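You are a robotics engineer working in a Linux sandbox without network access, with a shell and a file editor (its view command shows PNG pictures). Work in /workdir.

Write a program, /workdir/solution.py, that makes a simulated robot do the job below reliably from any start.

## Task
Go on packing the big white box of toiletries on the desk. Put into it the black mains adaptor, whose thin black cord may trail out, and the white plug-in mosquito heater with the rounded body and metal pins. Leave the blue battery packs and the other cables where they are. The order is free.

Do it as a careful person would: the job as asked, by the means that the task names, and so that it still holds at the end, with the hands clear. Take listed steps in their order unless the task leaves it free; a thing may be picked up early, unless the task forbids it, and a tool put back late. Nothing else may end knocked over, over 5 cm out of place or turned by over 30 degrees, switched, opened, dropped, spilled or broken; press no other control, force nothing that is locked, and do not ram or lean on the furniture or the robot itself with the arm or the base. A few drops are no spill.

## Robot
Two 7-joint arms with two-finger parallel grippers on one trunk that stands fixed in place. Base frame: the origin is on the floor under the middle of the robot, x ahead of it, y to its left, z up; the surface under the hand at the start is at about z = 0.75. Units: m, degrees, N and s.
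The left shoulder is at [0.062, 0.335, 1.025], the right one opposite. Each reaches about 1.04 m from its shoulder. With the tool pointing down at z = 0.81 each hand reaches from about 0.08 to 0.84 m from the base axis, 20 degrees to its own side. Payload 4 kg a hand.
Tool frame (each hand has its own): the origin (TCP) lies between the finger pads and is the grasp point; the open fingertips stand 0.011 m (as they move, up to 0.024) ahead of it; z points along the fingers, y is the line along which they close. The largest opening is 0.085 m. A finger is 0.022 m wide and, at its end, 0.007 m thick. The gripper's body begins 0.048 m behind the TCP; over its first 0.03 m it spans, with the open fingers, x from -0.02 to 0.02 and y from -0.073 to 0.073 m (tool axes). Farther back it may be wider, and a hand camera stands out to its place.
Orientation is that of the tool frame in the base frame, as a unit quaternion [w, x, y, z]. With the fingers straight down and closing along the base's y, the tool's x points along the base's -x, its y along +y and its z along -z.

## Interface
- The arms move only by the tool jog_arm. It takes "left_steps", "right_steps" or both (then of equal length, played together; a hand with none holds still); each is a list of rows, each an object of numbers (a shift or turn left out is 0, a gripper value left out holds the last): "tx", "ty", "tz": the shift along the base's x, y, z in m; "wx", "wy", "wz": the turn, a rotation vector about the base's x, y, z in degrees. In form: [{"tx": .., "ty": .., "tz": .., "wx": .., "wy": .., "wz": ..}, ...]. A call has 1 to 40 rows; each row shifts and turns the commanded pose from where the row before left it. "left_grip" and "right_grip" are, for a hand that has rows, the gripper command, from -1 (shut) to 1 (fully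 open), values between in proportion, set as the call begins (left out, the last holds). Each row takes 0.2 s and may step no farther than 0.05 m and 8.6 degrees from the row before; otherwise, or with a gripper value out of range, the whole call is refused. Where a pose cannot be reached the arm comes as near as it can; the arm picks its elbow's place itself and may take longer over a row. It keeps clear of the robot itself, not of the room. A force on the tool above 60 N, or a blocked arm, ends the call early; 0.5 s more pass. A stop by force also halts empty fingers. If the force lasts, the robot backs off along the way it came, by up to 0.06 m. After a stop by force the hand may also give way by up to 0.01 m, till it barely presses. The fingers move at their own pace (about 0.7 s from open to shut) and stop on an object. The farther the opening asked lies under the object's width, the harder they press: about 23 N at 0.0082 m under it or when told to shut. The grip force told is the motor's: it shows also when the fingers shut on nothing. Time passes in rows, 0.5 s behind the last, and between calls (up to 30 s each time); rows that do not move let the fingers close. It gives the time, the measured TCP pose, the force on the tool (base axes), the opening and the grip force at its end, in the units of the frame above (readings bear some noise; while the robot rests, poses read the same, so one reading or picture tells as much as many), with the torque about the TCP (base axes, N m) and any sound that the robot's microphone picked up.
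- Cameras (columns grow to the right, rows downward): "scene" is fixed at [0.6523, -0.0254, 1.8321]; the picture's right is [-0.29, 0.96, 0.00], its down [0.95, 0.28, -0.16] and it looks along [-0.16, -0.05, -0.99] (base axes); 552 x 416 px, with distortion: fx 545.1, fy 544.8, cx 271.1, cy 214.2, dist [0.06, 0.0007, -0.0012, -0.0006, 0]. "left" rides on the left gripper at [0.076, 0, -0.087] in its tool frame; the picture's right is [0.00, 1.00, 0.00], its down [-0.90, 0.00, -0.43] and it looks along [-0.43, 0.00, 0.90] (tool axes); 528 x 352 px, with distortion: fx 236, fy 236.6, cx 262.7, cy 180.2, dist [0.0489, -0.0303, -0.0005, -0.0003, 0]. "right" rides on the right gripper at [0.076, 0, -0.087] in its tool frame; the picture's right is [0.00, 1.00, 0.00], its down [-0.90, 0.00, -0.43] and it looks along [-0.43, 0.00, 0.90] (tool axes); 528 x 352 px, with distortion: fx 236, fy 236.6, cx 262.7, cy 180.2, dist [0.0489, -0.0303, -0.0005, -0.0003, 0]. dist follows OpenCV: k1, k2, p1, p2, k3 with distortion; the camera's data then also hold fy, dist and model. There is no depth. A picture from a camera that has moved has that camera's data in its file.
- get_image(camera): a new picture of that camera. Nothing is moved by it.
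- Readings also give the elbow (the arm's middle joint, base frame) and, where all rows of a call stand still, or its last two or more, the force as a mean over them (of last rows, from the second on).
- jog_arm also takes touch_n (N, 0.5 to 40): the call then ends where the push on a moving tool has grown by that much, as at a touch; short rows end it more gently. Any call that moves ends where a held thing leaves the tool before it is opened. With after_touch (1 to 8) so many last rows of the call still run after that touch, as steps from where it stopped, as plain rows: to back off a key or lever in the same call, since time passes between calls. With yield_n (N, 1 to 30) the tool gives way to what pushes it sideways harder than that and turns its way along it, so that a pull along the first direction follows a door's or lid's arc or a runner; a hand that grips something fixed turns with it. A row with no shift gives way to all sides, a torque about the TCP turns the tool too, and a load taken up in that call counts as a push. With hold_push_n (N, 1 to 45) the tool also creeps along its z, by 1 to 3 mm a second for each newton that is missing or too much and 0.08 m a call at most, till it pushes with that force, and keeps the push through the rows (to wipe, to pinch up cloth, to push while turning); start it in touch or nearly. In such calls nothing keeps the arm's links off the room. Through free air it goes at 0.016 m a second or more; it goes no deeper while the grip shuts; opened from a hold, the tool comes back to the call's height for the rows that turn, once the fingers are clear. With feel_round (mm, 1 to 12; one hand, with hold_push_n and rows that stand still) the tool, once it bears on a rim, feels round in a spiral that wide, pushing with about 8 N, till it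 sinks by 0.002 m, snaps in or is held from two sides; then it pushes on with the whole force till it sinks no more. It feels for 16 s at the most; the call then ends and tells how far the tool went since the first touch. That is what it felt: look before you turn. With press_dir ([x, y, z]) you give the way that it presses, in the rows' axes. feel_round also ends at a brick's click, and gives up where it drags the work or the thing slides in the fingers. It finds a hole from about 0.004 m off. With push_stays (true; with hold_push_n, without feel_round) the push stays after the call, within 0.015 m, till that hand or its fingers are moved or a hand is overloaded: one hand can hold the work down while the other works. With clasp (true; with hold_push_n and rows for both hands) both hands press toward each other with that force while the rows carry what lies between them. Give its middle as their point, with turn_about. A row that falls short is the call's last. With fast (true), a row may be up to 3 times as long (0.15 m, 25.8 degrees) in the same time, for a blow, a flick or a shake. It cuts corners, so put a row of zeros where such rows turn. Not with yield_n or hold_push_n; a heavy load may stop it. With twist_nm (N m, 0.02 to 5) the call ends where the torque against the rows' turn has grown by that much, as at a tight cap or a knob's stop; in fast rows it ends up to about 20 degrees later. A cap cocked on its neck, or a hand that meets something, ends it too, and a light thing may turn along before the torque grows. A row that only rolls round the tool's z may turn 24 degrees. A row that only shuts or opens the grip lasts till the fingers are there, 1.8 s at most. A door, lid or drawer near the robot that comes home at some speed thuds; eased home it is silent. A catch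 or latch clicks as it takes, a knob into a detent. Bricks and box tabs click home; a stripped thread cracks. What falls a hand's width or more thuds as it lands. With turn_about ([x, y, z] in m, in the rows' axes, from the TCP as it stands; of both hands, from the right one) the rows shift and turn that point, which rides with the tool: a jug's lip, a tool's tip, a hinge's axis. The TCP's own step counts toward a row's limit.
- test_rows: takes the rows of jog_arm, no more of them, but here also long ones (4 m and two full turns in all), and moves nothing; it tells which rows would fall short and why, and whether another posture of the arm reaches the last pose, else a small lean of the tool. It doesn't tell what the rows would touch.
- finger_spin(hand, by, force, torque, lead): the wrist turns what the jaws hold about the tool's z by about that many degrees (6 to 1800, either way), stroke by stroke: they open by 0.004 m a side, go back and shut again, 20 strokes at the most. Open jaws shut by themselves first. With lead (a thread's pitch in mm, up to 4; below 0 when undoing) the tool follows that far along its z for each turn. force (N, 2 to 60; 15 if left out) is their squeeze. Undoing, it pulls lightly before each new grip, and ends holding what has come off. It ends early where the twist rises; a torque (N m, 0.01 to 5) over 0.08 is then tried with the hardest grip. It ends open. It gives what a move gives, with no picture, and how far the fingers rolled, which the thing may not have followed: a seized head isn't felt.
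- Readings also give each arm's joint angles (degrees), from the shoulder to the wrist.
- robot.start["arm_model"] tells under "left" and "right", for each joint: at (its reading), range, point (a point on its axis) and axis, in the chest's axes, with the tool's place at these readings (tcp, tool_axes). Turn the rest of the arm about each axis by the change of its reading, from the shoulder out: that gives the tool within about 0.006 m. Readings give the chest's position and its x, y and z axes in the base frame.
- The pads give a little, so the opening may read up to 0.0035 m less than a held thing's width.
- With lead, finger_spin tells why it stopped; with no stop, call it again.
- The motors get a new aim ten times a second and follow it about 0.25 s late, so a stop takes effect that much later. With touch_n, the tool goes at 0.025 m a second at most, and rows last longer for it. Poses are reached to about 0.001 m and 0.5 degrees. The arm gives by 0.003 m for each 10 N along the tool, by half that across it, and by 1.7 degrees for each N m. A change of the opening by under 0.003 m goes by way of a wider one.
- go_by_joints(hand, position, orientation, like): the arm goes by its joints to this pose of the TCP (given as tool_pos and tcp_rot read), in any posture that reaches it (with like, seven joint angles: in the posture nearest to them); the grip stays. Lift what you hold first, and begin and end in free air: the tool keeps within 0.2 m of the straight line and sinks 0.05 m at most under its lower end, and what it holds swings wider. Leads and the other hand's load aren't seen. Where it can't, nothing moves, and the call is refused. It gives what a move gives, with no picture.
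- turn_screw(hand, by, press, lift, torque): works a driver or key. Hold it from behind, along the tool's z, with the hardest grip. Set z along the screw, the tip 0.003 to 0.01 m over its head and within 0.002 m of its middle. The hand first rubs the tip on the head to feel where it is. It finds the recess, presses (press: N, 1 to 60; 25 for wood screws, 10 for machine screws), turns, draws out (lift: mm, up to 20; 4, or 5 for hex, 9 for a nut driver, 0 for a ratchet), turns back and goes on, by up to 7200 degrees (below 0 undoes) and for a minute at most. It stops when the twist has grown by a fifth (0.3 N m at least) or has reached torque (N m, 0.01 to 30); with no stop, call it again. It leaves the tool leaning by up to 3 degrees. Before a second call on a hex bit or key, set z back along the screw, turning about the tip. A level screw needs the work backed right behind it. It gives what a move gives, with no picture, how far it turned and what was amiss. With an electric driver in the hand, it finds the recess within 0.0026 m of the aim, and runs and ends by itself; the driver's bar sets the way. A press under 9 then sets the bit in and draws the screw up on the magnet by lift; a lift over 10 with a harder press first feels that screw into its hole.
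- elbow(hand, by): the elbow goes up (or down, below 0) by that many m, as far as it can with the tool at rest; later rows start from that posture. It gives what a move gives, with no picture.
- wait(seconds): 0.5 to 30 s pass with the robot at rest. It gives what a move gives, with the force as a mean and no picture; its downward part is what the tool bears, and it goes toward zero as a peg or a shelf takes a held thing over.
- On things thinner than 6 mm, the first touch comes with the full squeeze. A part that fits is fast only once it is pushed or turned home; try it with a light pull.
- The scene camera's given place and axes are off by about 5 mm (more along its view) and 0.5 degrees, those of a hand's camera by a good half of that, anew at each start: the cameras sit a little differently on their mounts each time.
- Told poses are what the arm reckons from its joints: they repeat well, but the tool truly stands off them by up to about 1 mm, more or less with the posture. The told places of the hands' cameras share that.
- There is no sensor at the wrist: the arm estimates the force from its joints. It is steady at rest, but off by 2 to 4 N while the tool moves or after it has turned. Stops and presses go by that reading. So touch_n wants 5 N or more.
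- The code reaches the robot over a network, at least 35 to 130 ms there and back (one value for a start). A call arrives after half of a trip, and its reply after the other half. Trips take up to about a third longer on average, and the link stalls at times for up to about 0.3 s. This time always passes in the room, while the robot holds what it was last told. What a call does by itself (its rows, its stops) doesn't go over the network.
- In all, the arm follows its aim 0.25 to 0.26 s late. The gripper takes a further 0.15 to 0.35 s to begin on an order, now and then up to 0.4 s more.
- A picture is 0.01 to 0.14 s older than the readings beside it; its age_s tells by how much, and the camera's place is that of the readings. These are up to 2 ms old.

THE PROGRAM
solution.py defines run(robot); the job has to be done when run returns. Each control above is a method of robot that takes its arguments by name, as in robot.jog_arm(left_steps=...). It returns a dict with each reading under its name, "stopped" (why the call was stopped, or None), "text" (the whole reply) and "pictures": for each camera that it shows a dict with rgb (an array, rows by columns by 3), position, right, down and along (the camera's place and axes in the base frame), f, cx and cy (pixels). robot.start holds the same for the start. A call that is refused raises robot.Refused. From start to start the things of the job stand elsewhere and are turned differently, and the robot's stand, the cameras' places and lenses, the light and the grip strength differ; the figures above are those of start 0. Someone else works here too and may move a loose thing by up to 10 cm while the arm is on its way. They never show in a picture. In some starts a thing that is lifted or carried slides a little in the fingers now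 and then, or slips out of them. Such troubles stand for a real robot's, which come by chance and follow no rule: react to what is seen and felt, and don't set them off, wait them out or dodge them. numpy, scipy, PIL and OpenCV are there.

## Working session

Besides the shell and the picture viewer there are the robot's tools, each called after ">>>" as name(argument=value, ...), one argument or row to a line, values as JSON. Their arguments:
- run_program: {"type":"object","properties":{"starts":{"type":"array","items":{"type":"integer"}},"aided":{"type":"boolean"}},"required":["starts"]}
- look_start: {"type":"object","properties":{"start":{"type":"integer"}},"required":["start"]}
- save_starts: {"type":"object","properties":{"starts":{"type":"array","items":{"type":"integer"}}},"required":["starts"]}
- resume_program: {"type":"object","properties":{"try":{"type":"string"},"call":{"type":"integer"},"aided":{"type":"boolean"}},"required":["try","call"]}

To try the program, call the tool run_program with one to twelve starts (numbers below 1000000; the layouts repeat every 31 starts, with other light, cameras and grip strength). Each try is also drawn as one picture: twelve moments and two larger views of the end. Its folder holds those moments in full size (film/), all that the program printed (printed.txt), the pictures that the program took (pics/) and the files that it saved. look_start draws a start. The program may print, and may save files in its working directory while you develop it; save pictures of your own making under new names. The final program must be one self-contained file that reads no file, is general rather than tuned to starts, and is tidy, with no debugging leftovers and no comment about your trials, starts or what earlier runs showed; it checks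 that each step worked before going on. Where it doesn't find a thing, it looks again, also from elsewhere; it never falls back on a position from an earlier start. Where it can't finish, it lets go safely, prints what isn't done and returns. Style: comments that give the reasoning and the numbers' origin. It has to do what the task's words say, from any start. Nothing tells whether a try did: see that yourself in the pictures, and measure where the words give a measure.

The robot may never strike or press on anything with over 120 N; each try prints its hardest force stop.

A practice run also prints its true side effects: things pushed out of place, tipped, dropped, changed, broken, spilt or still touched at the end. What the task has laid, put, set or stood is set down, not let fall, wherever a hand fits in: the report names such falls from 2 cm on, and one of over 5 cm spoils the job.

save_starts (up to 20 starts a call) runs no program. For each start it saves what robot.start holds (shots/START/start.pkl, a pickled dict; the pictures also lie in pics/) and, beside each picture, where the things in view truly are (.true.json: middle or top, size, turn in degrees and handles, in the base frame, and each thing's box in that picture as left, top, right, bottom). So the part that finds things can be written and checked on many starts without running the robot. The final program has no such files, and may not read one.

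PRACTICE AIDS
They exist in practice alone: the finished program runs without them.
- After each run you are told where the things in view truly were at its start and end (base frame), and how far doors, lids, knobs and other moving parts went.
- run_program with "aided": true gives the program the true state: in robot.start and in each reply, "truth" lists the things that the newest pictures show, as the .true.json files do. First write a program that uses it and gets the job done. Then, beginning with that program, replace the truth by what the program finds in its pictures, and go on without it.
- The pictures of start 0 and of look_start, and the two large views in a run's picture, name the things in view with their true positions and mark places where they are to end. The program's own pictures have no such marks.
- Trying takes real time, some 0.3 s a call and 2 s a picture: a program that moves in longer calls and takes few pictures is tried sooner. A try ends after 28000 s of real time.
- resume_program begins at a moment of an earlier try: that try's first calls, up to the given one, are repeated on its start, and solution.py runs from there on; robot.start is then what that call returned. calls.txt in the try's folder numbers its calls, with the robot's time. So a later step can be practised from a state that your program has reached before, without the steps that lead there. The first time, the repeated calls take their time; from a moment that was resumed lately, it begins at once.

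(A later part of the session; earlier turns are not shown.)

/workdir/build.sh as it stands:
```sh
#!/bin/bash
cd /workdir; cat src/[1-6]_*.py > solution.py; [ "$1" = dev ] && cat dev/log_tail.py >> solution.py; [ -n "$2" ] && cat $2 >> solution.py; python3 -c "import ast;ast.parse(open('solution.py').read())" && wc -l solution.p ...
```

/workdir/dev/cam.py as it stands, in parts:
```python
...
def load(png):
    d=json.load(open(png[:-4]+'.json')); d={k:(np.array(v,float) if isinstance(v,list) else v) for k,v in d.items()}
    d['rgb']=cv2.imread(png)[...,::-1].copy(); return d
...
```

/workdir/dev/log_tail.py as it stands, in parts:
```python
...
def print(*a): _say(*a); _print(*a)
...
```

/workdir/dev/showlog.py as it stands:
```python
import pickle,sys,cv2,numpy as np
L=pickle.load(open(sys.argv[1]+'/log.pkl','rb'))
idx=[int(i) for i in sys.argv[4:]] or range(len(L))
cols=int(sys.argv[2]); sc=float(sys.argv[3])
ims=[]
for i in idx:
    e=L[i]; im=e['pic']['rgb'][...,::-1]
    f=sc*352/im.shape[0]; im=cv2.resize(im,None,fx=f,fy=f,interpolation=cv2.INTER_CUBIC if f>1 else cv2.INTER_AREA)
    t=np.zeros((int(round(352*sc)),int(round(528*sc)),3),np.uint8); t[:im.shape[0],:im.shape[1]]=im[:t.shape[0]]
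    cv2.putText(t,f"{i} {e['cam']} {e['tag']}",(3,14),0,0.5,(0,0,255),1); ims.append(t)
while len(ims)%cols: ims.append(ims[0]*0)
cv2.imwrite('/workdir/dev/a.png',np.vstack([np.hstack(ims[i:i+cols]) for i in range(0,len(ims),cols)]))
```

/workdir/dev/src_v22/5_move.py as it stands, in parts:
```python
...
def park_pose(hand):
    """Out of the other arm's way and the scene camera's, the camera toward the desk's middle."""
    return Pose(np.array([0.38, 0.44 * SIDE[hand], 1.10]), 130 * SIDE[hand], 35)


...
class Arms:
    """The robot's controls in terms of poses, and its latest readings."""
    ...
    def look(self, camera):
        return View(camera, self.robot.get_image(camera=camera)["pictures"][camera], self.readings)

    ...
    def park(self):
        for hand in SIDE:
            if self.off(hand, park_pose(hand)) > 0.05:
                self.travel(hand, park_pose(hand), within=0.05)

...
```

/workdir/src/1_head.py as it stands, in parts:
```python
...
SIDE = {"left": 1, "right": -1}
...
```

```bash
cd /workdir && cat src/2_see.py; ls runs | tail -30; ls -t runs | head -5; cat solution.py | tail -40
```

```text
# ---------------------------------------------------------------- seeing

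def ramp(value, zero, one):
    return np.clip((value - zero) / (one - zero), 0, 1)


def blur(image, sigma):
    return cv2.GaussianBlur(image.astype(np.float32), (0, 0), sigma)


class View:
    """A picture, what its colours mean, and which of its pixels the robot does not cover."""

    def __init__(self, camera, picture, readings):
        self.picture = picture
        self.eye = np.array(picture["position"], float)
        self.axes = np.array([picture["right"], picture["down"], picture["along"]], float).T
        self.free = np.ones(picture["rgb"].shape[:2], np.uint8)
        for hand in SIDE:
            self.cover_arm(readings, hand, own=hand == camera)

        # Ratios of the channels do not depend on shadows; the 10 keeps the grain of dark
        # pixels down. The wood has a yellowness of 0.5 to 0.85 and, in the lamp's sheen,
        # still 0.2; white and black things have the camera's colour cast, within 0.1 of zero.
        red, green, blue = np.moveaxis(np.log(blur(picture["rgb"], 0.7) + 10), -1, 0)
        self.light = np.log(picture["rgb"].astype(np.float32).mean(-1) + 10)
        self.lilac = (red + blue) / 2 - green
        self.yellow = (red + green) / 2 - blue
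        self.wood = ramp(self.yellow, 0.12, 0.30)
        wooden = (self.free > 0) & (self.yellow > 0.35)
        self.wood_light = np.median(self.light[wooden] if wooden.any() else self.light)

    def pixels(self, points, distort=True):
        """Where points appear; far outside the picture for those beside or behind the camera."""
        p = self.picture
        local = (points - self.eye) @ self.axes
        depth = np.maximum(local[..., 2], 0.004)
        x, y = local[..., 0] / depth, local[..., 1] / depth
        if distort:
            k1, k2, p1, p2, k3 = p.get("dist", np.zeros(5))
            r2 = np.minimum(x * x + y * y, 2.0)    # the lens model holds only within the picture
            gain = 1 + r2 * (k1 + r2 * (k2 + r2 * k3))
            x, y = (x * gain + 2 * p1 * x * y + p2 * (r2 + 2 * x * x),
                    y * gain + 2 * p2 * x * y + p1 * (r2 + 2 * y * y))
        pixels = np.stack([p["cx"] + p["f"] * x, p["cy"] + p.get("fy", p["f"]) * y], -1)
        return np.clip(pixels, -20000, 20000).astype(np.float32)

    def cover(self, points):
        """Take the outline of a convex body out of the picture."""
        if ((points - self.eye) @ self.axes[:, 2]).min() > 0:
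            outline = cv2.convexHull(np.round(self.pixels(points, distort=False)).astype(np.int32))
            cv2.fillConvexPoly(self.free, outline, 0)
            cv2.polylines(self.free, [outline], True, 0, 9)

    def cover_arm(self, readings, hand, own):
        position, axes = tool_pose(readings, hand)
        blocks = hand_blocks(readings[hand + "_width"]) + ([] if own else CAMERA_BLOCKS)
        for block in blocks:
            self.cover(position + np.array(list(product(*block))) @ axes.T)
        if not own:
            joints = [position - 0.2 * axes[:, 2], position - WRIST * axes[:, 2],
                      np.array(readings[hand + "_elbow"], float)]
            ball = 0.062 * np.vstack([np.eye(3), -np.eye(3), 0.58 * np.array(list(product((-1, 1), repeat=3)))])
            for a, b in zip(joints, joints[1:]):
                self.cover(np.vstack([a + ball, b + ball]))

    def read(self, points, *images):
        """Whether the points (a 2-D array of them) are in sight, and the images' values there."""
        where = self.pixels(points)
        seen = cv2.remap(self.free, where, None, cv2.INTER_NEAREST) > 0
        return (seen,) + tuple(cv2.remap(i.astype(np.float32), where, None, cv2.INTER_LINEAR,
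                                         borderMode=cv2.BORDER_REPLICATE) for i in images)

    def passing(self, points, z):
        """Where the lines of sight through the points pass that height."""
        share = (z - points[..., 2:]) / (self.eye[2] - points[..., 2:])
        return (points + share * (self.eye - points))[..., :2]


def correlate(image, weights):
    return cv2.filter2D(image.astype(np.float32), -1, (weights / weights.sum()).astype(np.float32),
                        borderType=cv2.BORDER_REPLICATE)


def rim_evidence(view, poses):
    """For rows of (x, y, yaw, scale): how well the picture shows a rim there, 0 to 1. The rim
    is a thin line, lighter than the wall within, and mostly has wood outside of it."""
    half, along = BOX_HALF - WALL / 2, np.linspace(-0.95, 0.95, 20)
    points, normals = [], []
    for normal in np.array([(1, 0), (-1, 0), (0, 1), (0, -1)]):
        points.append((normal + along[:, None] * normal[::-1]) * half)
        normals.append(np.tile(normal, (len(along), 1)))
    points, normals = np.concatenate(points), np.concatenate(normals)
    turns = np.moveaxis(turn2(poses[:, 2]), -1, 0).transpose(0, 2, 1)
    light, samples = blur(view.light, 0.6), []
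    for offset in (-0.005, 0.0, 0.005):
        xy = poses[:, None, :2] + (points + offset * normals) @ turns * poses[:, 3, None, None]
        samples.append(view.read(at_height(xy, RIM_Z), light, view.wood))
    (seen_in, inner, wood_in), (_, on, wood_on), (seen_out, outer, wood_out) = samples
    line = ramp(on - np.maximum(inner, outer), -0.03, 0.25) * (1 - 0.5 * wood_on)
    evidence = 0.6 * line * (1 - wood_in) + 0.4 * np.maximum(wood_out - wood_in, 0)
    seen = seen_in & seen_out
    # With under a third of the rim in sight, the missing part counts against the pose.
    return (evidence * seen).sum(1) / np.maximum(seen.sum(1), len(points) / 3)


def fit_box(view, guess, within):
    """The box's pose near a guess, and by how much the camera is higher than it is told."""
    best = np.array([*guess.xy, guess.yaw, 1.0])
    for reach, step, yaws, scales in ((within, 0.003, np.arange(-4.5, 5, 1.5), [0]),
                                      (0.004, 0.001, np.arange(-1.2, 1.3, 0.4), [-0.015, 0, 0.015]),
                                      (0.001, 0.0005, [-0.2, 0, 0.2], np.arange(-0.012, 0.013, 0.003))):
        shifts = np.array([(x, y, a, s) for x, y in grid((reach, reach), step).reshape(-1, 2)
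                           for a in yaws for s in scales])
        poses = best + shifts
        scores = rim_evidence(view, poses)
        # Where the picture leaves a direction open, the pose stays with the guess.
        index = np.argmax(scores - 1.0 * np.linalg.norm(poses[:, :2] - guess.xy, axis=1))
        best = poses[index]
    return Box(best[:2], best[2], scores[index]), (view.eye[2] - RIM_Z) * (1 / best[3] - 1)


def search_box(view):
    """The best pose of the box anywhere on the desk."""
    step, fine = 0.006, 0.002
    xy = grid(np.add(WORK_HALF, 0.05), fine) + WORK_CENTRE
    seen, light, wood = view.read(at_height(xy, RIM_Z), blur(view.light, 0.6), view.wood)
    line = ramp(cv2.morphologyEx(light, cv2.MORPH_TOPHAT, np.ones((5, 5))), 0.03, 0.2) * seen
    line = cv2.dilate(line.astype(np.float32), np.ones((5, 5)))[1::3, 1::3]
    wood, xy = blur(np.where(seen, wood, 0.5), 1)[1::3, 1::3], xy[1::3, 1::3]
    guesses = []
    for yaw in np.arange(0, 180, 4.0):
        distance = box_distance(Box(np.zeros(2), yaw, 0), grid((0.21, 0.21), step))
        score = (correlate(line, np.abs(distance) < 0.004) - correlate(wood, distance < 0)
                 + correlate(wood, (distance > 0.003) & (distance < 0.02)))
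        index = np.unravel_index(np.argmax(score), score.shape)
        guesses.append(Box(xy[index], yaw, score[index]))
    return fit_box(view, max(guesses, key=lambda b: b.score), 0.021)[0]


def part_distance(parts, xy, corner=0.004):
    """Distance from the union of rounded rectangles (x from, x to, half width)."""
    distances = []
    for x0, x1, half in parts:
        over = np.abs(xy - [(x0 + x1) / 2, 0]) - [(x1 - x0) / 2 - corner, half - corner]
        distances.append(np.linalg.norm(np.maximum(over, 0), axis=-1) + np.minimum(over.max(-1), 0) - corner)
    return np.min(distances, axis=0)


def likeness(view, kind, box, points, step):
    """For a level grid of points over the desk: whether each is in sight, how much it looks
    like the thing, and how much like anything but the desk."""
    seen, light, wood, yellow, lilac = view.read(points, view.light, view.wood, view.yellow, blur(view.lilac, 2))
    low, high = view.passing(points, DESK_Z), view.passing(points, RIM_Z)
    for share in np.linspace(0, 1, 9):    # what is in or behind the box does not count
        seen &= box_distance(box, low + share * (high - low)) > 0.003
    # The sheen pales the wood, so a thing's want of yellow is judged against the wood round it.
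    window = np.ones((int(0.065 / step) | 1,) * 2)
    around = cv2.morphologyEx(blur(np.where(seen, yellow, 0.6), 0.002 / step), cv2.MORPH_CLOSE, window)
    neutral = ramp(yellow / np.maximum(around, 0.2), 0.65, 0.35)
    # The adaptor has about a third of the wood's brightness, the heater even in shadow as much
    # as the wood. Neither is blue (the battery packs), and the heater is not lilac (the pouch).
    dark = ramp(light - view.wood_light, -0.10, -0.40)
    like = neutral * ramp(yellow, -0.55, -0.35) * (dark if kind.dark else (1 - dark) * ramp(lilac, 0.08, 0.05))
    return seen, like, np.max([like, 0.5 * neutral, dark * (1 - wood)], axis=0)


def desk_map(views, kind, box, xy, step, height):
    """A patch of the desk at that height, as the mean of the views: what lies lower, on the floor
    or a chair, is seen in different places and fades. The unseen counts a little for both."""
    points = at_height(xy, DESK_Z + height)
    seen, like, clutter = map(np.array, zip(*(likeness(view, kind, box, points, step) for view in views)))
    return [((seen * m).sum(0) + 0.003) / (seen.sum(0) + 0.01) for m in (like, clutter)]


def match_thing(views, kind, box, centre, half, step, lies, yaws, shun=()):
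    """Slide the thing's outline over the desk: it has to be filled, with desk all round it."""
    edge = int(round(0.07 / step))
    xy = grid(np.add(half, edge * step), step) + centre
    bottom = desk_map(views, kind, box, xy, step, 0.007)
    radius = np.linalg.norm(grid((edge * step,) * 2, step), axis=-1)
    penalty = 0.5 * correlate(bottom[1], (radius > 0.055) & (radius < 0.07))
    penalty += 0.5 * np.maximum(np.linalg.norm(xy - centre, axis=-1) - 0.25, 0)    # the likelier places first
    for place in shun:
        penalty += np.linalg.norm(xy - place, axis=-1) < 0.04
    around, best = grid((0.056, 0.056), step), None
    for lie in lies:
        # In perspective the sides widen the outline. The footprint is what shows at the bottom
        # and at the top alike, both taken within the rounded edges.
        like, clutter = np.minimum(bottom, desk_map(views, kind, box, xy, step, lie.height - 0.002))
        for yaw in yaws:
            distance = part_distance(lie.body, around @ turn2(yaw), 0.004 if kind.dark else 0.011)
            score = (correlate(like, ramp(distance, 0, -step) * np.where(distance > -0.007, 1, 0.5))
                     - correlate(clutter, ramp(distance, 0, step) * ramp(distance, 0.009, 0.007)))
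            score = (score - penalty - lie.doubt)[edge:-edge, edge:-edge]
            index = np.unravel_index(np.argmax(score), score.shape)
            if best is None or score[index] > best.score:
                best = Thing(kind, lie, xy[edge:-edge, edge:-edge][index], yaw, float(score[index]))
    return best


def guess_thing(views, kind, box, shun):
    """The likeliest place of the thing on the whole desk, away from the places to shun."""
    return match_thing(views, kind, box, WORK_CENTRE, WORK_HALF, 0.004, kind.lies, range(0, 360, 30), shun)


def fit_thing(view, guess, box):
    """The thing's exact pose, given that it lies within 0.014 and 12 degrees of a guess."""
    yaws = guess.yaw + np.arange(-12, 13, 2.0)
    return match_thing([view], guess.kind, box, guess.xy, (0.014, 0.014), 0.001, [guess.lie], yaws)


def find_thing(view, kind, box, near):
    """The thing in a picture from close above, within 0.12 of a point."""
    rough = match_thing([view], kind, box, near, (0.12, 0.12), 0.003, kind.lies, range(0, 360, 15))
    ends = [fit_thing(view, rough._replace(yaw=wrap(rough.yaw + flip)), box) for flip in (0, 180)]
    if not kind.dark:
        return max(ends, key=lambda thing: thing.score)
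    # The adaptor's outline is alike at both ends; its tail is where the cord's dark sleeve comes out.
    xy = grid((0.07, 0.07), 0.001) + rough.xy
    like, _ = desk_map([view], kind, box, xy, 0.001, 0.02)
    sleeve = [(rough.lie.body[0][1] + 0.004, rough.lie.body[0][1] + 0.012, 0.006)]
    return max(ends, key=lambda thing: like[part_distance(sleeve, into(thing, xy)) < 0].mean())


018_start429
018_start432
019_start428
020_start428
021_start403
022_start1001
022_start1002
022_start1003
022_start1004
022_start1005
022_start1006
022_start1007
022_start1008
022_start1009
022_start403
022_start421
022_start428
023_start1001
023_start1002
023_start1008
023_start1011
023_start1012
023_start1013
023_start1014
023_start1015
023_start1016
023_start1017
023_start1018
023_start428
024_start1013
024_start1013
023_start1015
023_start428
023_start1011
023_start1012
                still = self.comes_to_rest()
        if apart(home, self.box) > 1:
            raise Setback("the box does not stay in its place")
        if not still:
            raise Setback("things in the box are still shifting")


def run(robot):
    packer, undone = Packer(robot), []
    # The heater first: the adaptor's cord sweeps over the desk and then lies across the rim.
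    for kind in (HEATER, ADAPTOR):
        packer.tried.clear()
        for _ in range(TRIES):
            try:
                if packer.try_packing(kind):
                    print(f"The {kind.name} lies in the box.")
                    break
                print(f"The {kind.name} is not seen in the box.")
            except (Setback, robot.Refused) as setback:
                print(f"Setback with the {kind.name}: {setback}.")
        else:
            undone.append(f"the {kind.name} is not known to be in the box")
    try:
        packer.free_hands()
        packer.arms.park()
        if packer.box is not None:
            packer.leave_in_order()
    except (Setback, robot.Refused) as setback:
        undone.append(str(setback))
    for what in undone:
        print(f"Not done: {what}.")

def run(robot):
    a = Arms(robot); hand='right'
    show=lambda r: print({k:v for k,v in r.items() if k.startswith(('right hand','right_joint','right_tool','right_elbow','stopped','time','right joints'))})
    show(robot.start)
    print([(j['range']) for j in robot.start['arm_model']['right']['joints']] if 'arm_model' in robot.start and 'joints' in robot.start['arm_model']['right'] else robot.start.get('arm_model'))
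    for pose in (viewing_pose(hand, np.array([0.676,-0.54]), 1.07, (135,180,90)), park_pose(hand)):
        print(pose, robot.test_rows(right_steps=a.rows(hand,[(pose,0.045)]))['text'])
        a.jog({hand: a.rows(hand,[(pose,0.045)])}); show(a.readings)
```

```bash
cd /workdir && cat > dev/joints.py <<'E'
import pickle,sys,numpy as np
for run in sys.argv[1:]:
    L=pickle.load(open(f'runs/{run}/log.pkl','rb'))
    print('==',run)
    for i,e in enumerate(L):
        s=e['state']
        print(i,'%6.1f'%s['time_s'],e['cam'][:1],e['tag'][:28].ljust(28),'L',np.round(s['left_joint angles']).astype(int),np.round(s['left_tool_pos'],2),'R',np.round(s['right_joint angles']).astype(int),np.round(s['right_tool_pos'],2))
E
python3 dev/joints.py 023_start1013 | cut -c1-190 | head -70
```

```text
== 023_start1013
0    5.8 l look_from_above<find_on_desk L [ 15  15  11 113 -32  37  63] [0.51 0.2  0.96] R [-49   3   2 104 -35  82 108] [ 0.38 -0.44  1.1 ]
1    5.8 s check_box<find_on_desk<try_p L [ 15  15  11 113 -32  37  63] [0.51 0.2  0.96] R [-49   3   2 104 -35  82 108] [ 0.38 -0.44  1.1 ]
2    8.9 l look_from_above<inspect_box< L [ 60  45  53  73 -31  54 -10] [0.65 0.02 0.97] R [-49   3   2 104 -35  82 108] [ 0.38 -0.44  1.1 ]
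3   10.2 l look_from_above<inspect_box< L [ 54  55  53  50 -34  65 -18] [ 0.7  -0.04  0.97] R [-49   3   2 104 -35  82 108] [ 0.38 -0.44  1.1 ]
4   11.5 l look_from_above<inspect_box< L [ 62  56  54  51 -31  66 -25] [ 0.65 -0.1   0.97] R [-49   3   2 104 -35  82 108] [ 0.38 -0.44  1.1 ]
5   12.7 l look_from_above<inspect_box< L [ 62  50  55  64 -32  59 -17] [ 0.65 -0.04  0.97] R [-49   3   2 104 -35  82 108] [ 0.38 -0.44  1.1 ]
6   21.4 r go_down_to<pick_up<_pu       L [ 55 -23  82 106 -12  70  82] [0.38 0.44 1.1 ] R [ 37  55 -20  42  10  78  40] [0.53 0.17 0.94]
7   21.4 s check_box<go_down_to<pick_up L [ 55 -23  82 106 -12  70  82] [0.38 0.44 1.1 ] R [ 37  55 -20  42  10  78  40] [0.53 0.17 0.94]
8   27.4 r go_down_to<pick_up<_pu       L [ 55 -23  82 106 -12  70  82] [0.38 0.44 1.1 ] R [ 36  60 -20  53  11  62  40] [0.53 0.17 0.82]
9   47.7 l look_from_above<find_on_desk L [141 -22 125 114   8  32  28] [0.51 0.19 0.96] R [-70   4 -21 104 -34  81 107] [ 0.38 -0.44  1.1 ]
10   47.7 s check_box<find_on_desk<try_p L [141 -22 125 114   8  32  28] [0.51 0.19 0.96] R [-70   4 -21 104 -34  81 107] [ 0.38 -0.44  1.1 ]
11   50.9 s searching_views<find_on_desk L [ 60 -34  75 106   1  68  66] [0.38 0.44 1.1 ] R [-70   4 -21 104 -34  81 107] [ 0.38 -0.44  1.1 ]
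12   50.9 l searching_views<find_on_desk L [ 60 -34  75 106   1  68  66] [0.38 0.44 1.1 ] R [-70   4 -21 104 -34  81 107] [ 0.38 -0.44  1.1 ]
13   50.9 r searching_views<find_on_desk L [ 60 -34  75 106   1  68  66] [0.38 0.44 1.1 ] R [-70   4 -21 104 -34  81 107] [ 0.38 -0.44  1.1 ]
14   54.9 r look_from_above<find_on_desk L [ 60 -34  75 106   1  68  66] [0.38 0.44 1.1 ] R [-40  46 -16  61 -14  69  79] [ 0.65 -0.56  0.96]
15   54.9 s check_box<find_on_desk<try_p L [ 60 -34  75 106   1  68  66] [0.38 0.44 1.1 ] R [-40  46 -16  61 -14  69  79] [ 0.65 -0.56  0.96]
16   60.8 l look_from_above<searching_vi L [ 58  12  36 102   4  45 -27] [0.52 0.15 1.04] R [-71   4 -21 104 -34  81 107] [ 0.38 -0.44  1.1 ]
17   64.6 r look_from_above<searching_vi L [ 66 -43  68 106  12  70  52] [0.38 0.44 1.1 ] R [-99 -42 -82 100 -51  65  23] [ 0.52 -0.15  1.04]
18   67.7 r look_from_above<find_on_desk L [ 66 -43  68 106  12  70  52] [0.38 0.44 1.1 ] R [-175  -53 -119   65  -70   86   96] [ 0.7  -0.43  0.96]
19   67.7 s check_box<find_on_desk<try_p L [ 66 -43  68 106  12  70  52] [0.38 0.44 1.1 ] R [-175  -53 -119   65  -70   86   96] [ 0.7  -0.43  0.96]
20   71.2 l look_from_above<searching_vi L [157 -41 137  64  34  61 -18] [0.75 0.33 1.04] R [-166  -12 -101  103  -42   93  121] [ 0.38 -0.44  1.1 ]
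21   74.5 r look_from_above<searching_vi L [ 65 -42  69 106  12  69  54] [0.38 0.44 1.1 ] R [-152  -58  -90   61  -76   85   36] [ 0.75 -0.33  1.04]
22   92.3 r look_from_above<find_on_desk L [ 65 -42  69 106  11  69  54] [0.38 0.44 1.1 ] R [-116  -62  -71  113  -81   99   98] [ 0.49 -0.16  0.96]
23   95.2 r look_from_above<inspect_box< L [ 65 -42  69 106  11  69  54] [0.38 0.44 1.1 ] R [-120  -74  -70   80  -87   89   24] [ 0.65 -0.1   0.97]
24   96.5 r look_from_above<inspect_box< L [ 65 -42  69 106  11  69  54] [0.38 0.44 1.1 ] R [-125  -74  -72   61  -88   88    9] [ 0.7  -0.04  0.97]
25   97.7 r look_from_above<inspect_box< L [ 65 -42  69 106  11  69  54] [0.38 0.44 1.1 ] R [-117  -75  -70   64  -87   90    4] [0.66 0.02 0.97]
26   98.9 r look_from_above<inspect_box< L [ 65 -42  69 106  11  69  54] [0.38 0.44 1.1 ] R [-118  -74  -71   73  -86   89   14] [ 0.65 -0.04  0.97]
27  102.8 r go_down_to<pick_up<_pu       L [ 65 -42  69 106  11  69  54] [0.38 0.44 1.1 ] R [-110  -61  -74  116  -82   86   82] [ 0.49 -0.14  0.94]
28  108.6 r go_down_to<pick_up<_pu       L [ 65 -42  69 106  11  69  54] [0.38 0.44 1.1 ] R [-113  -71  -87  124  -98   82   91] [ 0.49 -0.14  0.82]
29  121.5 r put_in<_p<try_packing        L [ 65 -42  69 106  11  69  54] [0.38 0.44 1.1 ] R [-129  -73  -80   64  -86   82   17] [ 0.73 -0.09  0.94]
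30  136.3 s try_packing<run<run          L [ 65 -42  69 106  11  69  54] [0.38 0.44 1.1 ] R [-164  -21  -88  103  -48  102  130] [ 0.38 -0.44  1.1 ]
31  136.3 s comes_to_rest<_r<leave_in_or L [ 65 -42  69 106  11  69  54] [0.38 0.44 1.1 ] R [-164  -21  -88  103  -48  102  130] [ 0.38 -0.44  1.1 ]
32  139.2 s comes_to_rest<_r<leave_in_or L [ 65 -42  69 106  11  69  54] [0.38 0.44 1.1 ] R [-164  -21  -88  103  -48  102  130] [ 0.38 -0.44  1.1 ]
33  141.8 s comes_to_rest<_r<leave_in_or L [ 65 -42  69 106  11  69  54] [0.38 0.44 1.1 ] R [-164  -21  -88  103  -48  102  130] [ 0.38 -0.44  1.1 ]
34  144.6 s comes_to_rest<_r<leave_in_or L [ 65 -42  69 106  11  69  54] [0.38 0.44 1.1 ] R [-164  -21  -88  103  -48  102  130] [ 0.38 -0.44  1.1 ]
35  147.3 s comes_to_rest<_r<leave_in_or L [ 65 -42  69 106  11  69  54] [0.38 0.44 1.1 ] R [-164  -21  -88  103  -48  102  130] [ 0.38 -0.44  1.1 ]
36  150.0 s comes_to_rest<_r<leave_in_or L [ 65 -42  69 106  11  69  54] [0.38 0.44 1.1 ] R [-164  -21  -88  103  -48  102  130] [ 0.38 -0.44  1.1 ]
37  152.7 s comes_to_rest<_r<leave_in_or L [ 65 -42  69 106  11  69  54] [0.38 0.44 1.1 ] R [-164  -21  -88  103  -48  102  130] [ 0.38 -0.44  1.1 ]
38  155.4 s comes_to_rest<_r<leave_in_or L [ 65 -42  69 106  11  69  54] [0.38 0.44 1.1 ] R [-164  -21  -88  103  -48  102  130] [ 0.38 -0.44  1.1 ]
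39  158.1 s comes_to_rest<_r<leave_in_or L [ 65 -42  69 106  11  69  54] [0.38 0.44 1.1 ] R [-164  -21  -88  103  -48  102  130] [ 0.38 -0.44  1.1 ]
40  160.8 s comes_to_rest<_r<leave_in_or L [ 65 -42  69 106  11  69  54] [0.38 0.44 1.1 ] R [-164  -21  -88  103  -48  102  130] [ 0.38 -0.44  1.1 ]
41  163.4 s comes_to_rest<_r<leave_in_or L [ 65 -42  69 106  11  69  54] [0.38 0.44 1.1 ] R [-164  -21  -88  103  -48  102  130] [ 0.38 -0.44  1.1 ]
42  166.1 s comes_to_rest<_r<leave_in_or L [ 65 -42  69 106  11  69  54] [0.38 0.44 1.1 ] R [-164  -21  -88  103  -48  102  130] [ 0.38 -0.44  1.1 ]
43  168.8 s comes_to_rest<_r<leave_in_or L [ 65 -42  69 106  11  69  54] [0.38 0.44 1.1 ] R [-164  -21  -88  103  -48  102  130] [ 0.38 -0.44  1.1 ]
44  171.5 s comes_to_rest<_r<leave_in_or L [ 65 -42  69 106  11  69  54] [0.38 0.44 1.1 ] R [-164  -21  -88  103  -48  102  130] [ 0.38 -0.44  1.1 ]
```

```bash
cd /workdir && python3 - <<'E'
import pickle
s=pickle.load(open('shots/0/start.pkl','rb'))
import pprint; pprint.pprint(s['arm_model'])
E
cat runs/024_start1013/printed.txt | cut -c1-700
```

```text
{'left': {'at': [25.83, 5.08, -8.36, 78.95, 0.71, 96.05, 145.91],
          'axis': [[0.0, 0.0, -1.0],
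                   [0.4356, 0.9001, 0.0],
                   [0.0796, -0.0385, 0.9961],
                   [0.5614, 0.8275, -0.0129],
                   [0.8237, -0.5572, 0.1051],
                   [0.5603, 0.8283, -0.0006],
                   [-0.0006, -0.0003, -1.0]],
          'point': [[0.06, 0.33, -0.1284],
                    [0.0623, 0.3348, 0.0],
                    [0.0819, 0.3325, 0.2096],
                    [0.095, 0.3191, 0.4192],
                    [0.2632, 0.1977, 0.4412],
                    [0.3503, 0.1385, 0.4523],
                    [0.3501, 0.1383, 0.2849]],
          'range': [[-175.0, 175.0],
                    [-126.0, 126.0],
                    [-175.0, 175.0],
                    [2.0, 145.0],
                    [-175.0, 175.0],
                    [-117.0, 117.0],
                    [-175.0, 175.0]],
          'slides': [False, False, False, False, False, False, False],
          'tcp': [0.35, 0.1383, 0.1428],
          'tool_axes': [[-1.0, -0.0002, 0.0006],
                        [-0.0002, 1.0, -0.0003],
                        [-0.0006, -0.0003, -1.0]]},
 'right': {'at': [-30.8, 15.42, -66.86, 73.66, 14.45, 99.76, 147.29],
           'axis': [[0.0, 0.0, 1.0],
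                    [0.5121, 0.8589, 0.0],
                    [-0.2284, 0.1362, -0.964],
                    [-0.5602, 0.7915, 0.2445],
                    [-0.8284, -0.5335, -0.1709],
                    [-0.5412, 0.8409, -0.0014],
                    [-0.0019, 0.0004, 1.0]],
           'point': [[0.06, -0.33, -0.1284],
                     [0.0573, -0.3346, 0.0],
                     [0.102, -0.3687, 0.2028],
                     [0.1465, -0.3923, 0.4072],
                     [0.3156, -0.2761, 0.4444],
                     [0.4033, -0.2194, 0.4625],
                     [0.4035, -0.2194, 0.295]],
           'range': [[-175.0, 175.0],
                     [-126.0, 126.0],
                     [-175.0, 175.0],
                     [2.0, 145.0],
                     [-175.0, 175.0],
                     [-117.0, 117.0],
                     [-175.0, 175.0]],
           'slides': [False, False, False, False, False, False, False],
           'tcp': [0.4038, -0.2194, 0.153],
           'tool_axes': [[-1.0, -0.001, -0.0019],
                         [-0.001, 1.0, -0.0004],
                         [0.0019, -0.0004, -1.0]]}}
{'stopped': None, 'time_s': 78.1, 'right_tool_pos': [0.7769, -0.4504, 0.9845], 'right_joint angles': [-175.2, -66.8, -90.3, 55.6, -102.2, 96.7, 77.2], 'right_elbow': [0.4471, -0.2858, 1.1838], 'right hand out of reach, approached as far as the arm can': 'row 1 (row 1: joint 1 at its end (1 is at the shoulder); short by 0.035 m and 8.0 degrees)', "right joints allow a turn about the tool's z of": [250.0, -100.0]}
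{'left': {'at': [25.46, 4.6, -7.96, 75.38, 0.65, 100.06, 146.71], 'range': [[-175.0, 175.0], [-126.0, 126.0], [-175.0, 175.0], [2.0, 145.0], [-175.0, 175.0], [-117.0, 117.0], [-175.0, 175.0]], 'point': [[0.06, 0.33, -0.1284], [0.0623, 0.3349, 0.0], [0.0803, 0.3334, 0.2097], [0.092, 0.3208, 0.4195], [0.2601, 0.2028, 0.456], [0.3471, 0.1455, 0.4745], [0.3471, 0.1453, 0.3071]], 'axis': [[0.0, 0.0, -1.0], [0.4299, 0.9029, 0.0], [0.0724, -0.0345, 0.9968], [0.5504, 0.8348, -0.0111], [0.8231, -0.5403, 0.1748], [0.5488, 0.836, 0.0], [0.0001, 0.0, -1.0]], 'slides': [False, False, False, False, False, False, False], 'tcp': [0.3471, 0.1453, 0.165], 'tool_axes': [[-1.0, -0.0002, -0.0001], [-0.0002, 1.0,
Pose(position=array([ 0.65329367, -0.56270633,  0.95903223]), yaw=np.int64(-135), pitch=25.0) right hand would fall short: row 1, 2, 3, 4 (row 1: joint 1 at its end (1 is at the shoulder); short by 0.04 m and 4.0 degrees; another posture of the arm reaches the last pose)
{'stopped': None, 'time_s': 78.9, 'right_tool_pos': [0.7742, -0.4521, 0.9836], 'right_joint angles': [-175.4, -67.6, -88.5, 55.4, -103.5, 98.0, 76.8], 'right_elbow': [0.4491, -0.2871, 1.1789], 'right hand out of reach, approached as far as the arm can': 'row 1 (row 1: joint 1 at its end (1 is at the shoulder); short by 0.04 m and 4.0 degrees)', "right joints allow a turn about the tool's z of": [250.0, -90.0]}
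Pose(position=array([ 0.38, -0.44,  1.1 ]), yaw=-130, pitch=35) every row is in reach
{'stopped': None, 'time_s': 81.5, 'right_tool_pos': [0.3802, -0.4393, 1.0998], 'right_joint angles': [-162.8, -20.4, -87.7, 103.2, -48.1, 101.3, 129.9], 'right_elbow': [0.2021, -0.274, 1.4169], "right joints allow a turn about the tool's z of": [310.0, -50.0]}
```

```bash
cd /workdir && ls runs/023_start1013 runs/023_start1013/film | head -40; tail -5 runs/023_start1013/calls.txt | cut -c1-200; wc -l runs/023_start1013/calls.txt
```

```text
runs/023_start1013:
calls.txt
events.pkl
film
film.png
log.pkl
log.txt
pics
printed.txt
solution.py

runs/023_start1013/film:
00_0s.png
01_21s.png
02_34s.png
03_51s.png
04_68s.png
05_85s.png
06_117s.png
07_136s.png
08_145s.png
09_155s.png
10_163s.png
11_172s.png
108 166.2 s get_image
109 168.8 s wait
110 168.9 s get_image
111 171.5 s wait
112 171.6 s get_image
112 runs/023_start1013/calls.txt
```

View /workdir/runs/023_start1013/film.png

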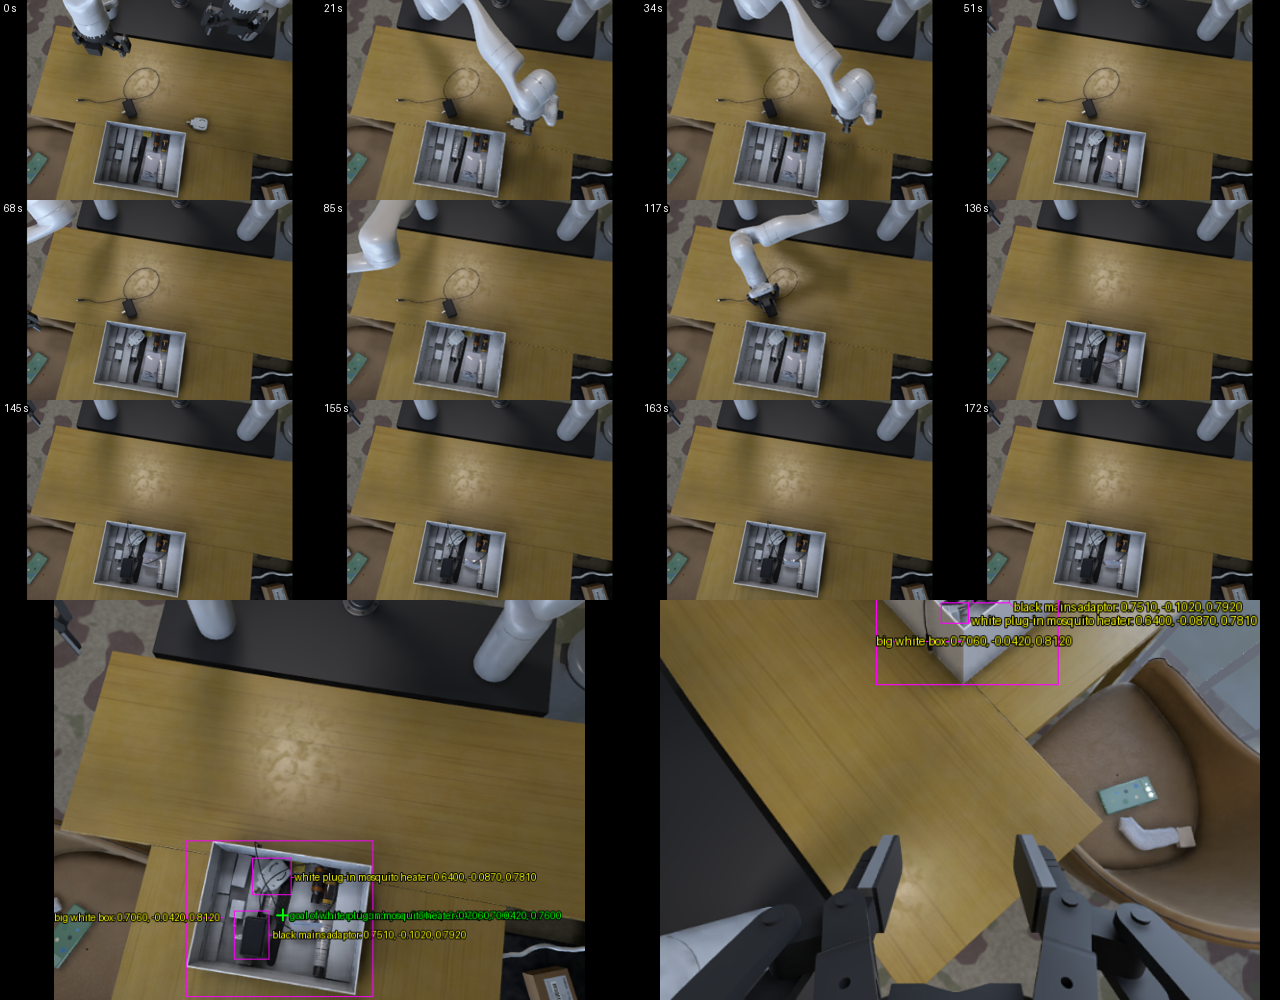

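```bash
cd /workdir && python3 dev/showlog.py 023_start1013 2 1 11 12 13 20
```

```text
Traceback (most recent call last):
  File "/workdir/dev/showlog.py", line 2, in <module>
    L=pickle.load(open(sys.argv[1]+'/log.pkl','rb'))
                  ~~~~^^^^^^^^^^^^^^^^^^^^^^^^^^^^^
FileNotFoundError: [Errno 2] No such file or directory: '023_start1013/log.pkl'
```

View /workdir/dev/a.png

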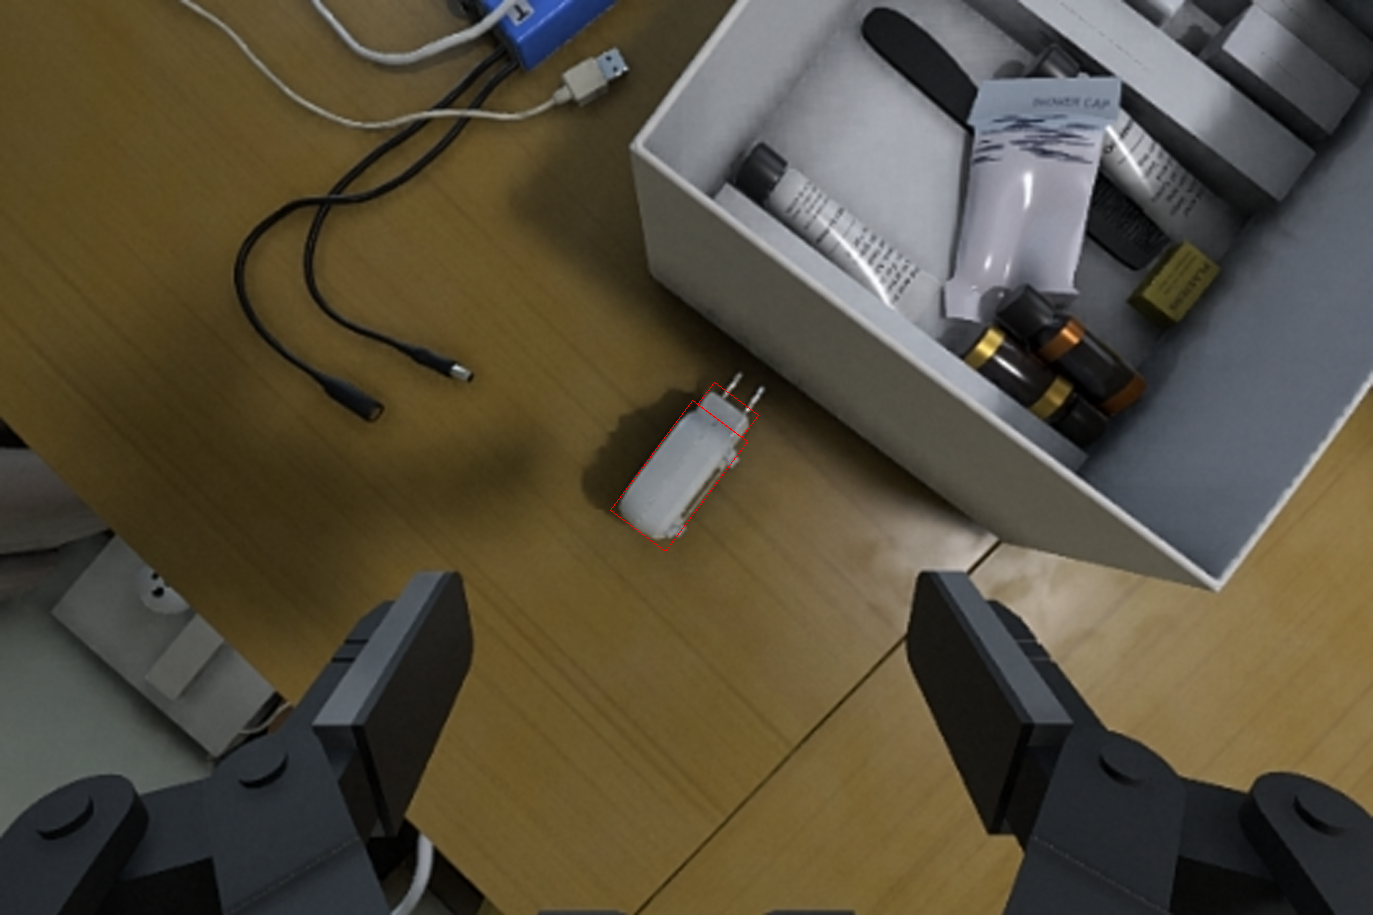

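```bash
cd /workdir && python3 dev/showlog.py runs/023_start1013 2 1 11 12 13 20
```

```text
(no output)
```

View /workdir/dev/a.png

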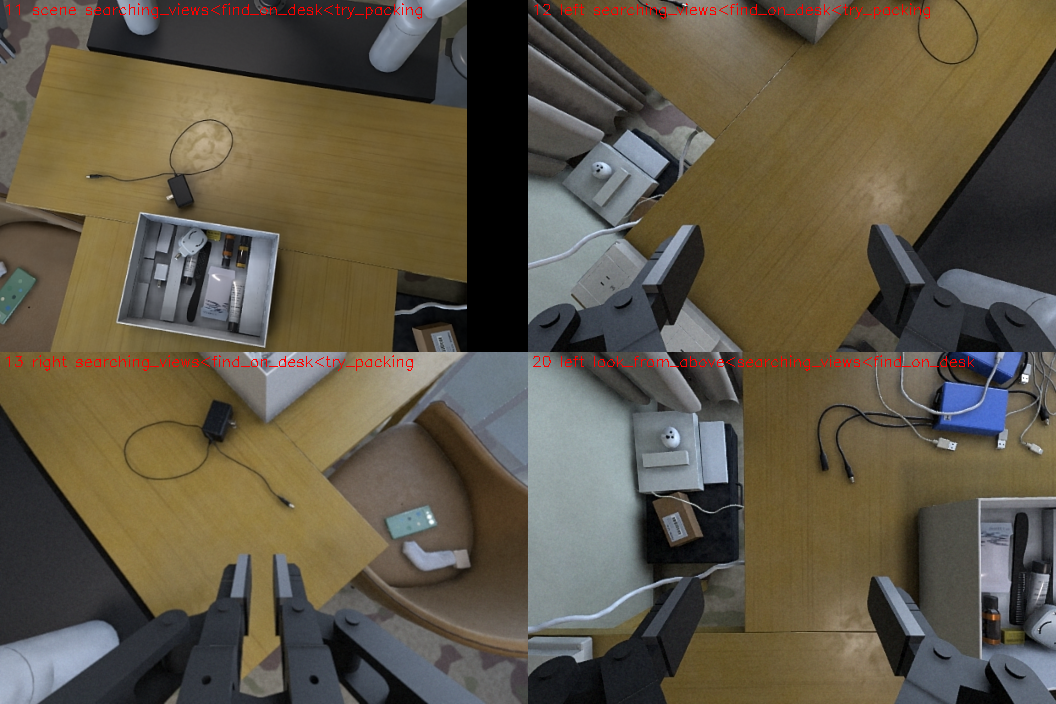

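```bash
cd /workdir && sed -i 's/return Pose(np.array(\[0.38, 0.44 \* SIDE\[hand\], 1.10\])/return Pose(np.array([0.54, 0.44 * SIDE[hand], 1.10])/' src/5_move.py && cat > dev/probe.py <<'E'

def run(robot):
    a = Arms(robot)
    def show(t):
        r=a.readings; print(t, r['time_s'], r.get('stopped'))
        for h in SIDE: print('  ',h, r[h+'_joint angles'], r[h+'_tool_pos'], r[h+'_elbow'])
    show('start')
    a.park(); show('park')
    for hand in SIDE:
        j=np.array(a.readings[hand+'_joint angles'])
        if j[1]<0:
            like=[15*SIDE[hand],18,0,85,-30,90,110]
            try:
                a.readings=robot.go_by_joints(hand=hand, position=a.readings[hand+'_tool_pos'], orientation=a.readings[hand+'_tcp_rot'], like=like)
                print(a.readings['text'][:600]); show('byjoints')
            except robot.Refused as e: print('refused',e)
    for c in ('scene','left','right'): a.look(c)
E
./build.sh "" dev/probe.py
```

```text
1156 solution.py
```

>>> run_program(
  starts=[1013],
)

```text
start 1013: the program ran to its end; ended at 5 s after 4 calls; force stops 0; side effects: none; picture: runs/025_start1013/film.png
truly, at the start (base frame, m): black mains adaptor middle [0.514, -0.144, 0.765], turned -92.0 degrees; big white box middle [0.706, -0.042, 0.812], turned 91.0 degrees; white plug-in mosquito heater middle [0.53, 0.158, 0.764], turned -90.0 degrees; black cord of the mains adaptor middle [0.424, -0.147, 0.756]; white carton of cotton buds middle [0.633, -0.143, 0.765], turned 91.0 degrees; barrel plug of the mains adaptor middle [0.512, -0.353, 0.754], turned -169.0 degrees; white carton of thread middle [0.641, -0.177, 0.762], turned 91.0 degrees; small yellow pack of plasters middle [0.608, -0.041, 0.759], turned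 89.0 degrees
truly, at the end (base frame, m): black mains adaptor middle [0.514, -0.144, 0.765], turned -92.0 degrees; big white box middle [0.706, -0.042, 0.812], turned 91.0 degrees; white plug-in mosquito heater middle [0.53, 0.158, 0.764], turned -90.0 degrees; barrel plug of the mains adaptor middle [0.512, -0.353, 0.754], turned -169.0 degrees; white carton of thread middle [0.641, -0.177, 0.762], turned 91.0 degrees; thick white supply flex middle [0.664, 0.662, 0.738]
start 0.0 None
   left [25.5, 4.6, -8.0, 75.4, 0.6, 100.1, 146.7] [0.3473, 0.1451, 1.19] [0.092, 0.3212, 1.444]
   right [-4.0, 14.4, -36.4, 77.2, 8.5, 91.2, 148.7] [0.4252, -0.1748, 1.1311] [0.16, -0.344, 1.4329]
park 4.3 None
   left [-15.7, 19.3, 26.2, 84.9, -43.9, 81.6, 99.0] [0.5393, 0.44, 1.1001] [0.1948, 0.3739, 1.421]
   right [-39.5, 19.3, -7.7, 83.5, -33.5, 75.2, 90.5] [0.5412, -0.4409, 1.1006] [0.1631, -0.4218, 1.4218]
```

```bash
cd /workdir && sed -i 's/like=\[15\*SIDE\[hand\],18,0,85,-30,90,110\]/like=[-30,19,5,84,-38,78,94]/' dev/probe.py && ./build.sh "" dev/probe.py; sed -n 25,60p runs/023_start1013/calls.txt
```

```text
1156 solution.py
25 40.3 s jog_arm
26 41.8 s wait
27 43.0 s jog_arm
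28 47.7 s jog_arm
29 47.8 s get_image
30 47.9 s get_image
31 50.9 s jog_arm
32 51.0 s get_image
33 51.1 s get_image
34 51.1 s get_image
35 54.9 s jog_arm
36 55.0 s get_image
37 55.1 s get_image
38 60.8 s jog_arm
39 60.8 s get_image
40 64.6 s jog_arm
41 64.7 s get_image
42 67.7 s jog_arm
43 67.8 s get_image
44 67.9 s get_image
45 71.2 s jog_arm
46 71.3 s get_image
47 74.5 s jog_arm
48 74.5 s get_image
49 77.3 s jog_arm
50 78.1 s jog_arm
51 79.8 s jog_arm
52 80.7 s jog_arm
53 82.4 s jog_arm
54 83.2 s jog_arm
55 84.9 s jog_arm
56 85.7 s jog_arm
57 87.4 s jog_arm
58 88.1 s jog_arm
59 92.3 s jog_arm
60 92.4 s get_image
```

>>> resume_program(
  try="023_start1013",
  call=50,
)

```text
start 1013: the program ran to its end; ended at 94 s after 6 calls; force stops 0; side effects: heater was dropped, not set down; white plug-in mosquito heater was let fall 13 cm into its place; picture: runs/026_start1013/film.png
truly, at the start (base frame, m): black mains adaptor middle [0.514, -0.144, 0.765], turned -92.0 degrees; big white box middle [0.706, -0.042, 0.812], turned 91.0 degrees; white plug-in mosquito heater middle [0.53, 0.158, 0.764], turned -90.0 degrees; black cord of the mains adaptor middle [0.424, -0.147, 0.756]; white carton of cotton buds middle [0.633, -0.143, 0.765], turned 91.0 degrees; barrel plug of the mains adaptor middle [0.512, -0.353, 0.754], turned -169.0 degrees; white carton of thread middle [0.641, -0.177, 0.762], turned 91.0 degrees; small yellow pack of plasters middle [0.608, -0.041, 0.759], turned 89.0 degrees
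truly, at the end (base frame, m): black mains adaptor middle [0.514, -0.144, 0.765], turned -92.0 degrees; big white box middle [0.706, -0.042, 0.812], turned 91.0 degrees; white plug-in mosquito heater middle [0.64, -0.088, 0.782], turned 91.0 degrees; barrel plug of the mains adaptor middle [0.512, -0.353, 0.754], turned -169.0 degrees; white carton of thread middle [0.641, -0.177, 0.762], turned 91.0 degrees; thick white supply flex middle [0.664, 0.662, 0.738]
start 78.1 None
   left [64.9, -42.5, 69.0, 106.0, 11.5, 68.9, 54.0] [0.3801, 0.4406, 1.0999] [-0.0502, 0.5869, 1.339]
   right [-175.2, -66.8, -90.3, 55.6, -102.2, 96.7, 77.2] [0.7769, -0.4504, 0.9845] [0.4471, -0.2858, 1.1838]
park 79.9 None
   left [98.5, -42.4, 92.0, 85.9, 16.0, 68.0, 50.6] [0.5401, 0.4396, 1.1002] [0.113, 0.604, 1.3401]
   right [-171.9, -37.2, -99.0, 82.9, -67.7, 107.0, 115.6] [0.5391, -0.44, 1.0997] [0.315, -0.2809, 1.3559]
time_s: 86.3
left_tool_pos: [0.5403, 0.4393, 1.1007]
left_tcp_rot: [0.129, 0.863, -0.405, 0.274]
left_force: [-1.9, -4.4, 1.3]
left_ft_torque: [1.23, -0.27, 0.63]
left_width: 0.085
left_grip_force: 0.1
left_joint angles: [-29.7, 18.6, 6.2, 84.4, -38.1, 77.4, 94.5]
left_elbow: [0.174, 0.4011, 1.423]
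right_tool_pos: [0.5396, -0.44, 1.0994]
right_tcp_rot: [-0.127, 0.865, 0.403, 0.271]
right_force: [0.7, 0.6, 1.7]
right_ft_torque: [-0.16, 0.09, -0.07]
right_width: 0.085
right_grip_force: 0.0
right_joint angles: [-172.0, -37.3, -99.1, 82.7, -67.7, 107.1, 115.5]
right_elbow: [0.3163, -0.281, 1.356]

byjoints 86.3 None
   left [-29.7, 18.6, 6.2, 84.4, -38.1, 77.4, 94.5] [0.5403, 0.4393, 1.1007] [0.174, 0.4011, 1.423]
   right [-172.0, -37.3, -99.1, 82.7, -67.7, 107.1, 115.5] [0.5396, -0.44, 1.0994] [0.3163, -0.281, 1.356]
time_s: 93.3
left_tool_pos: [0.5404, 0.4396, 1.1008]
left_tcp_rot: [0.128, 0.863, -0.405, 0.274]
left_force: [-1.9, -4.1, 1.2]
left_ft_torque: [1.2, -0.21, 0.54]
left_width: 0.085
left_grip_force: 0.0
left_joint angles: [-29.7, 18.6, 6.2, 84.3, -38.1, 77.4, 94.6]
left_elbow: [0.174, 0.402, 1.4231]
right_tool_pos: [0.5396, -0.4402, 1.0997]
right_tcp_rot: [-0.128, 0.864, 0.403, 0.272]
right_force: [0.9, -0.4, 1.3]
right_ft_torque: [0.05, 0.02, -0.09]
right_width: 0.085
right_grip_force: 0.1
right_joint angles: [-31.4, 18.6, 3.8, 84.4, -37.2, 76.9, 93.8]
right_elbow: [0.1721, -0.4051, 1.4232]
che
byjoints 93.3 None
   left [-29.7, 18.6, 6.2, 84.3, -38.1, 77.4, 94.6] [0.5404, 0.4396, 1.1008] [0.174, 0.402, 1.4231]
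   right [-31.4, 18.6, 3.8, 84.4, -37.2, 76.9, 93.8] [0.5396, -0.4402, 1.0997] [0.1721, -0.4051, 1.4232]
```

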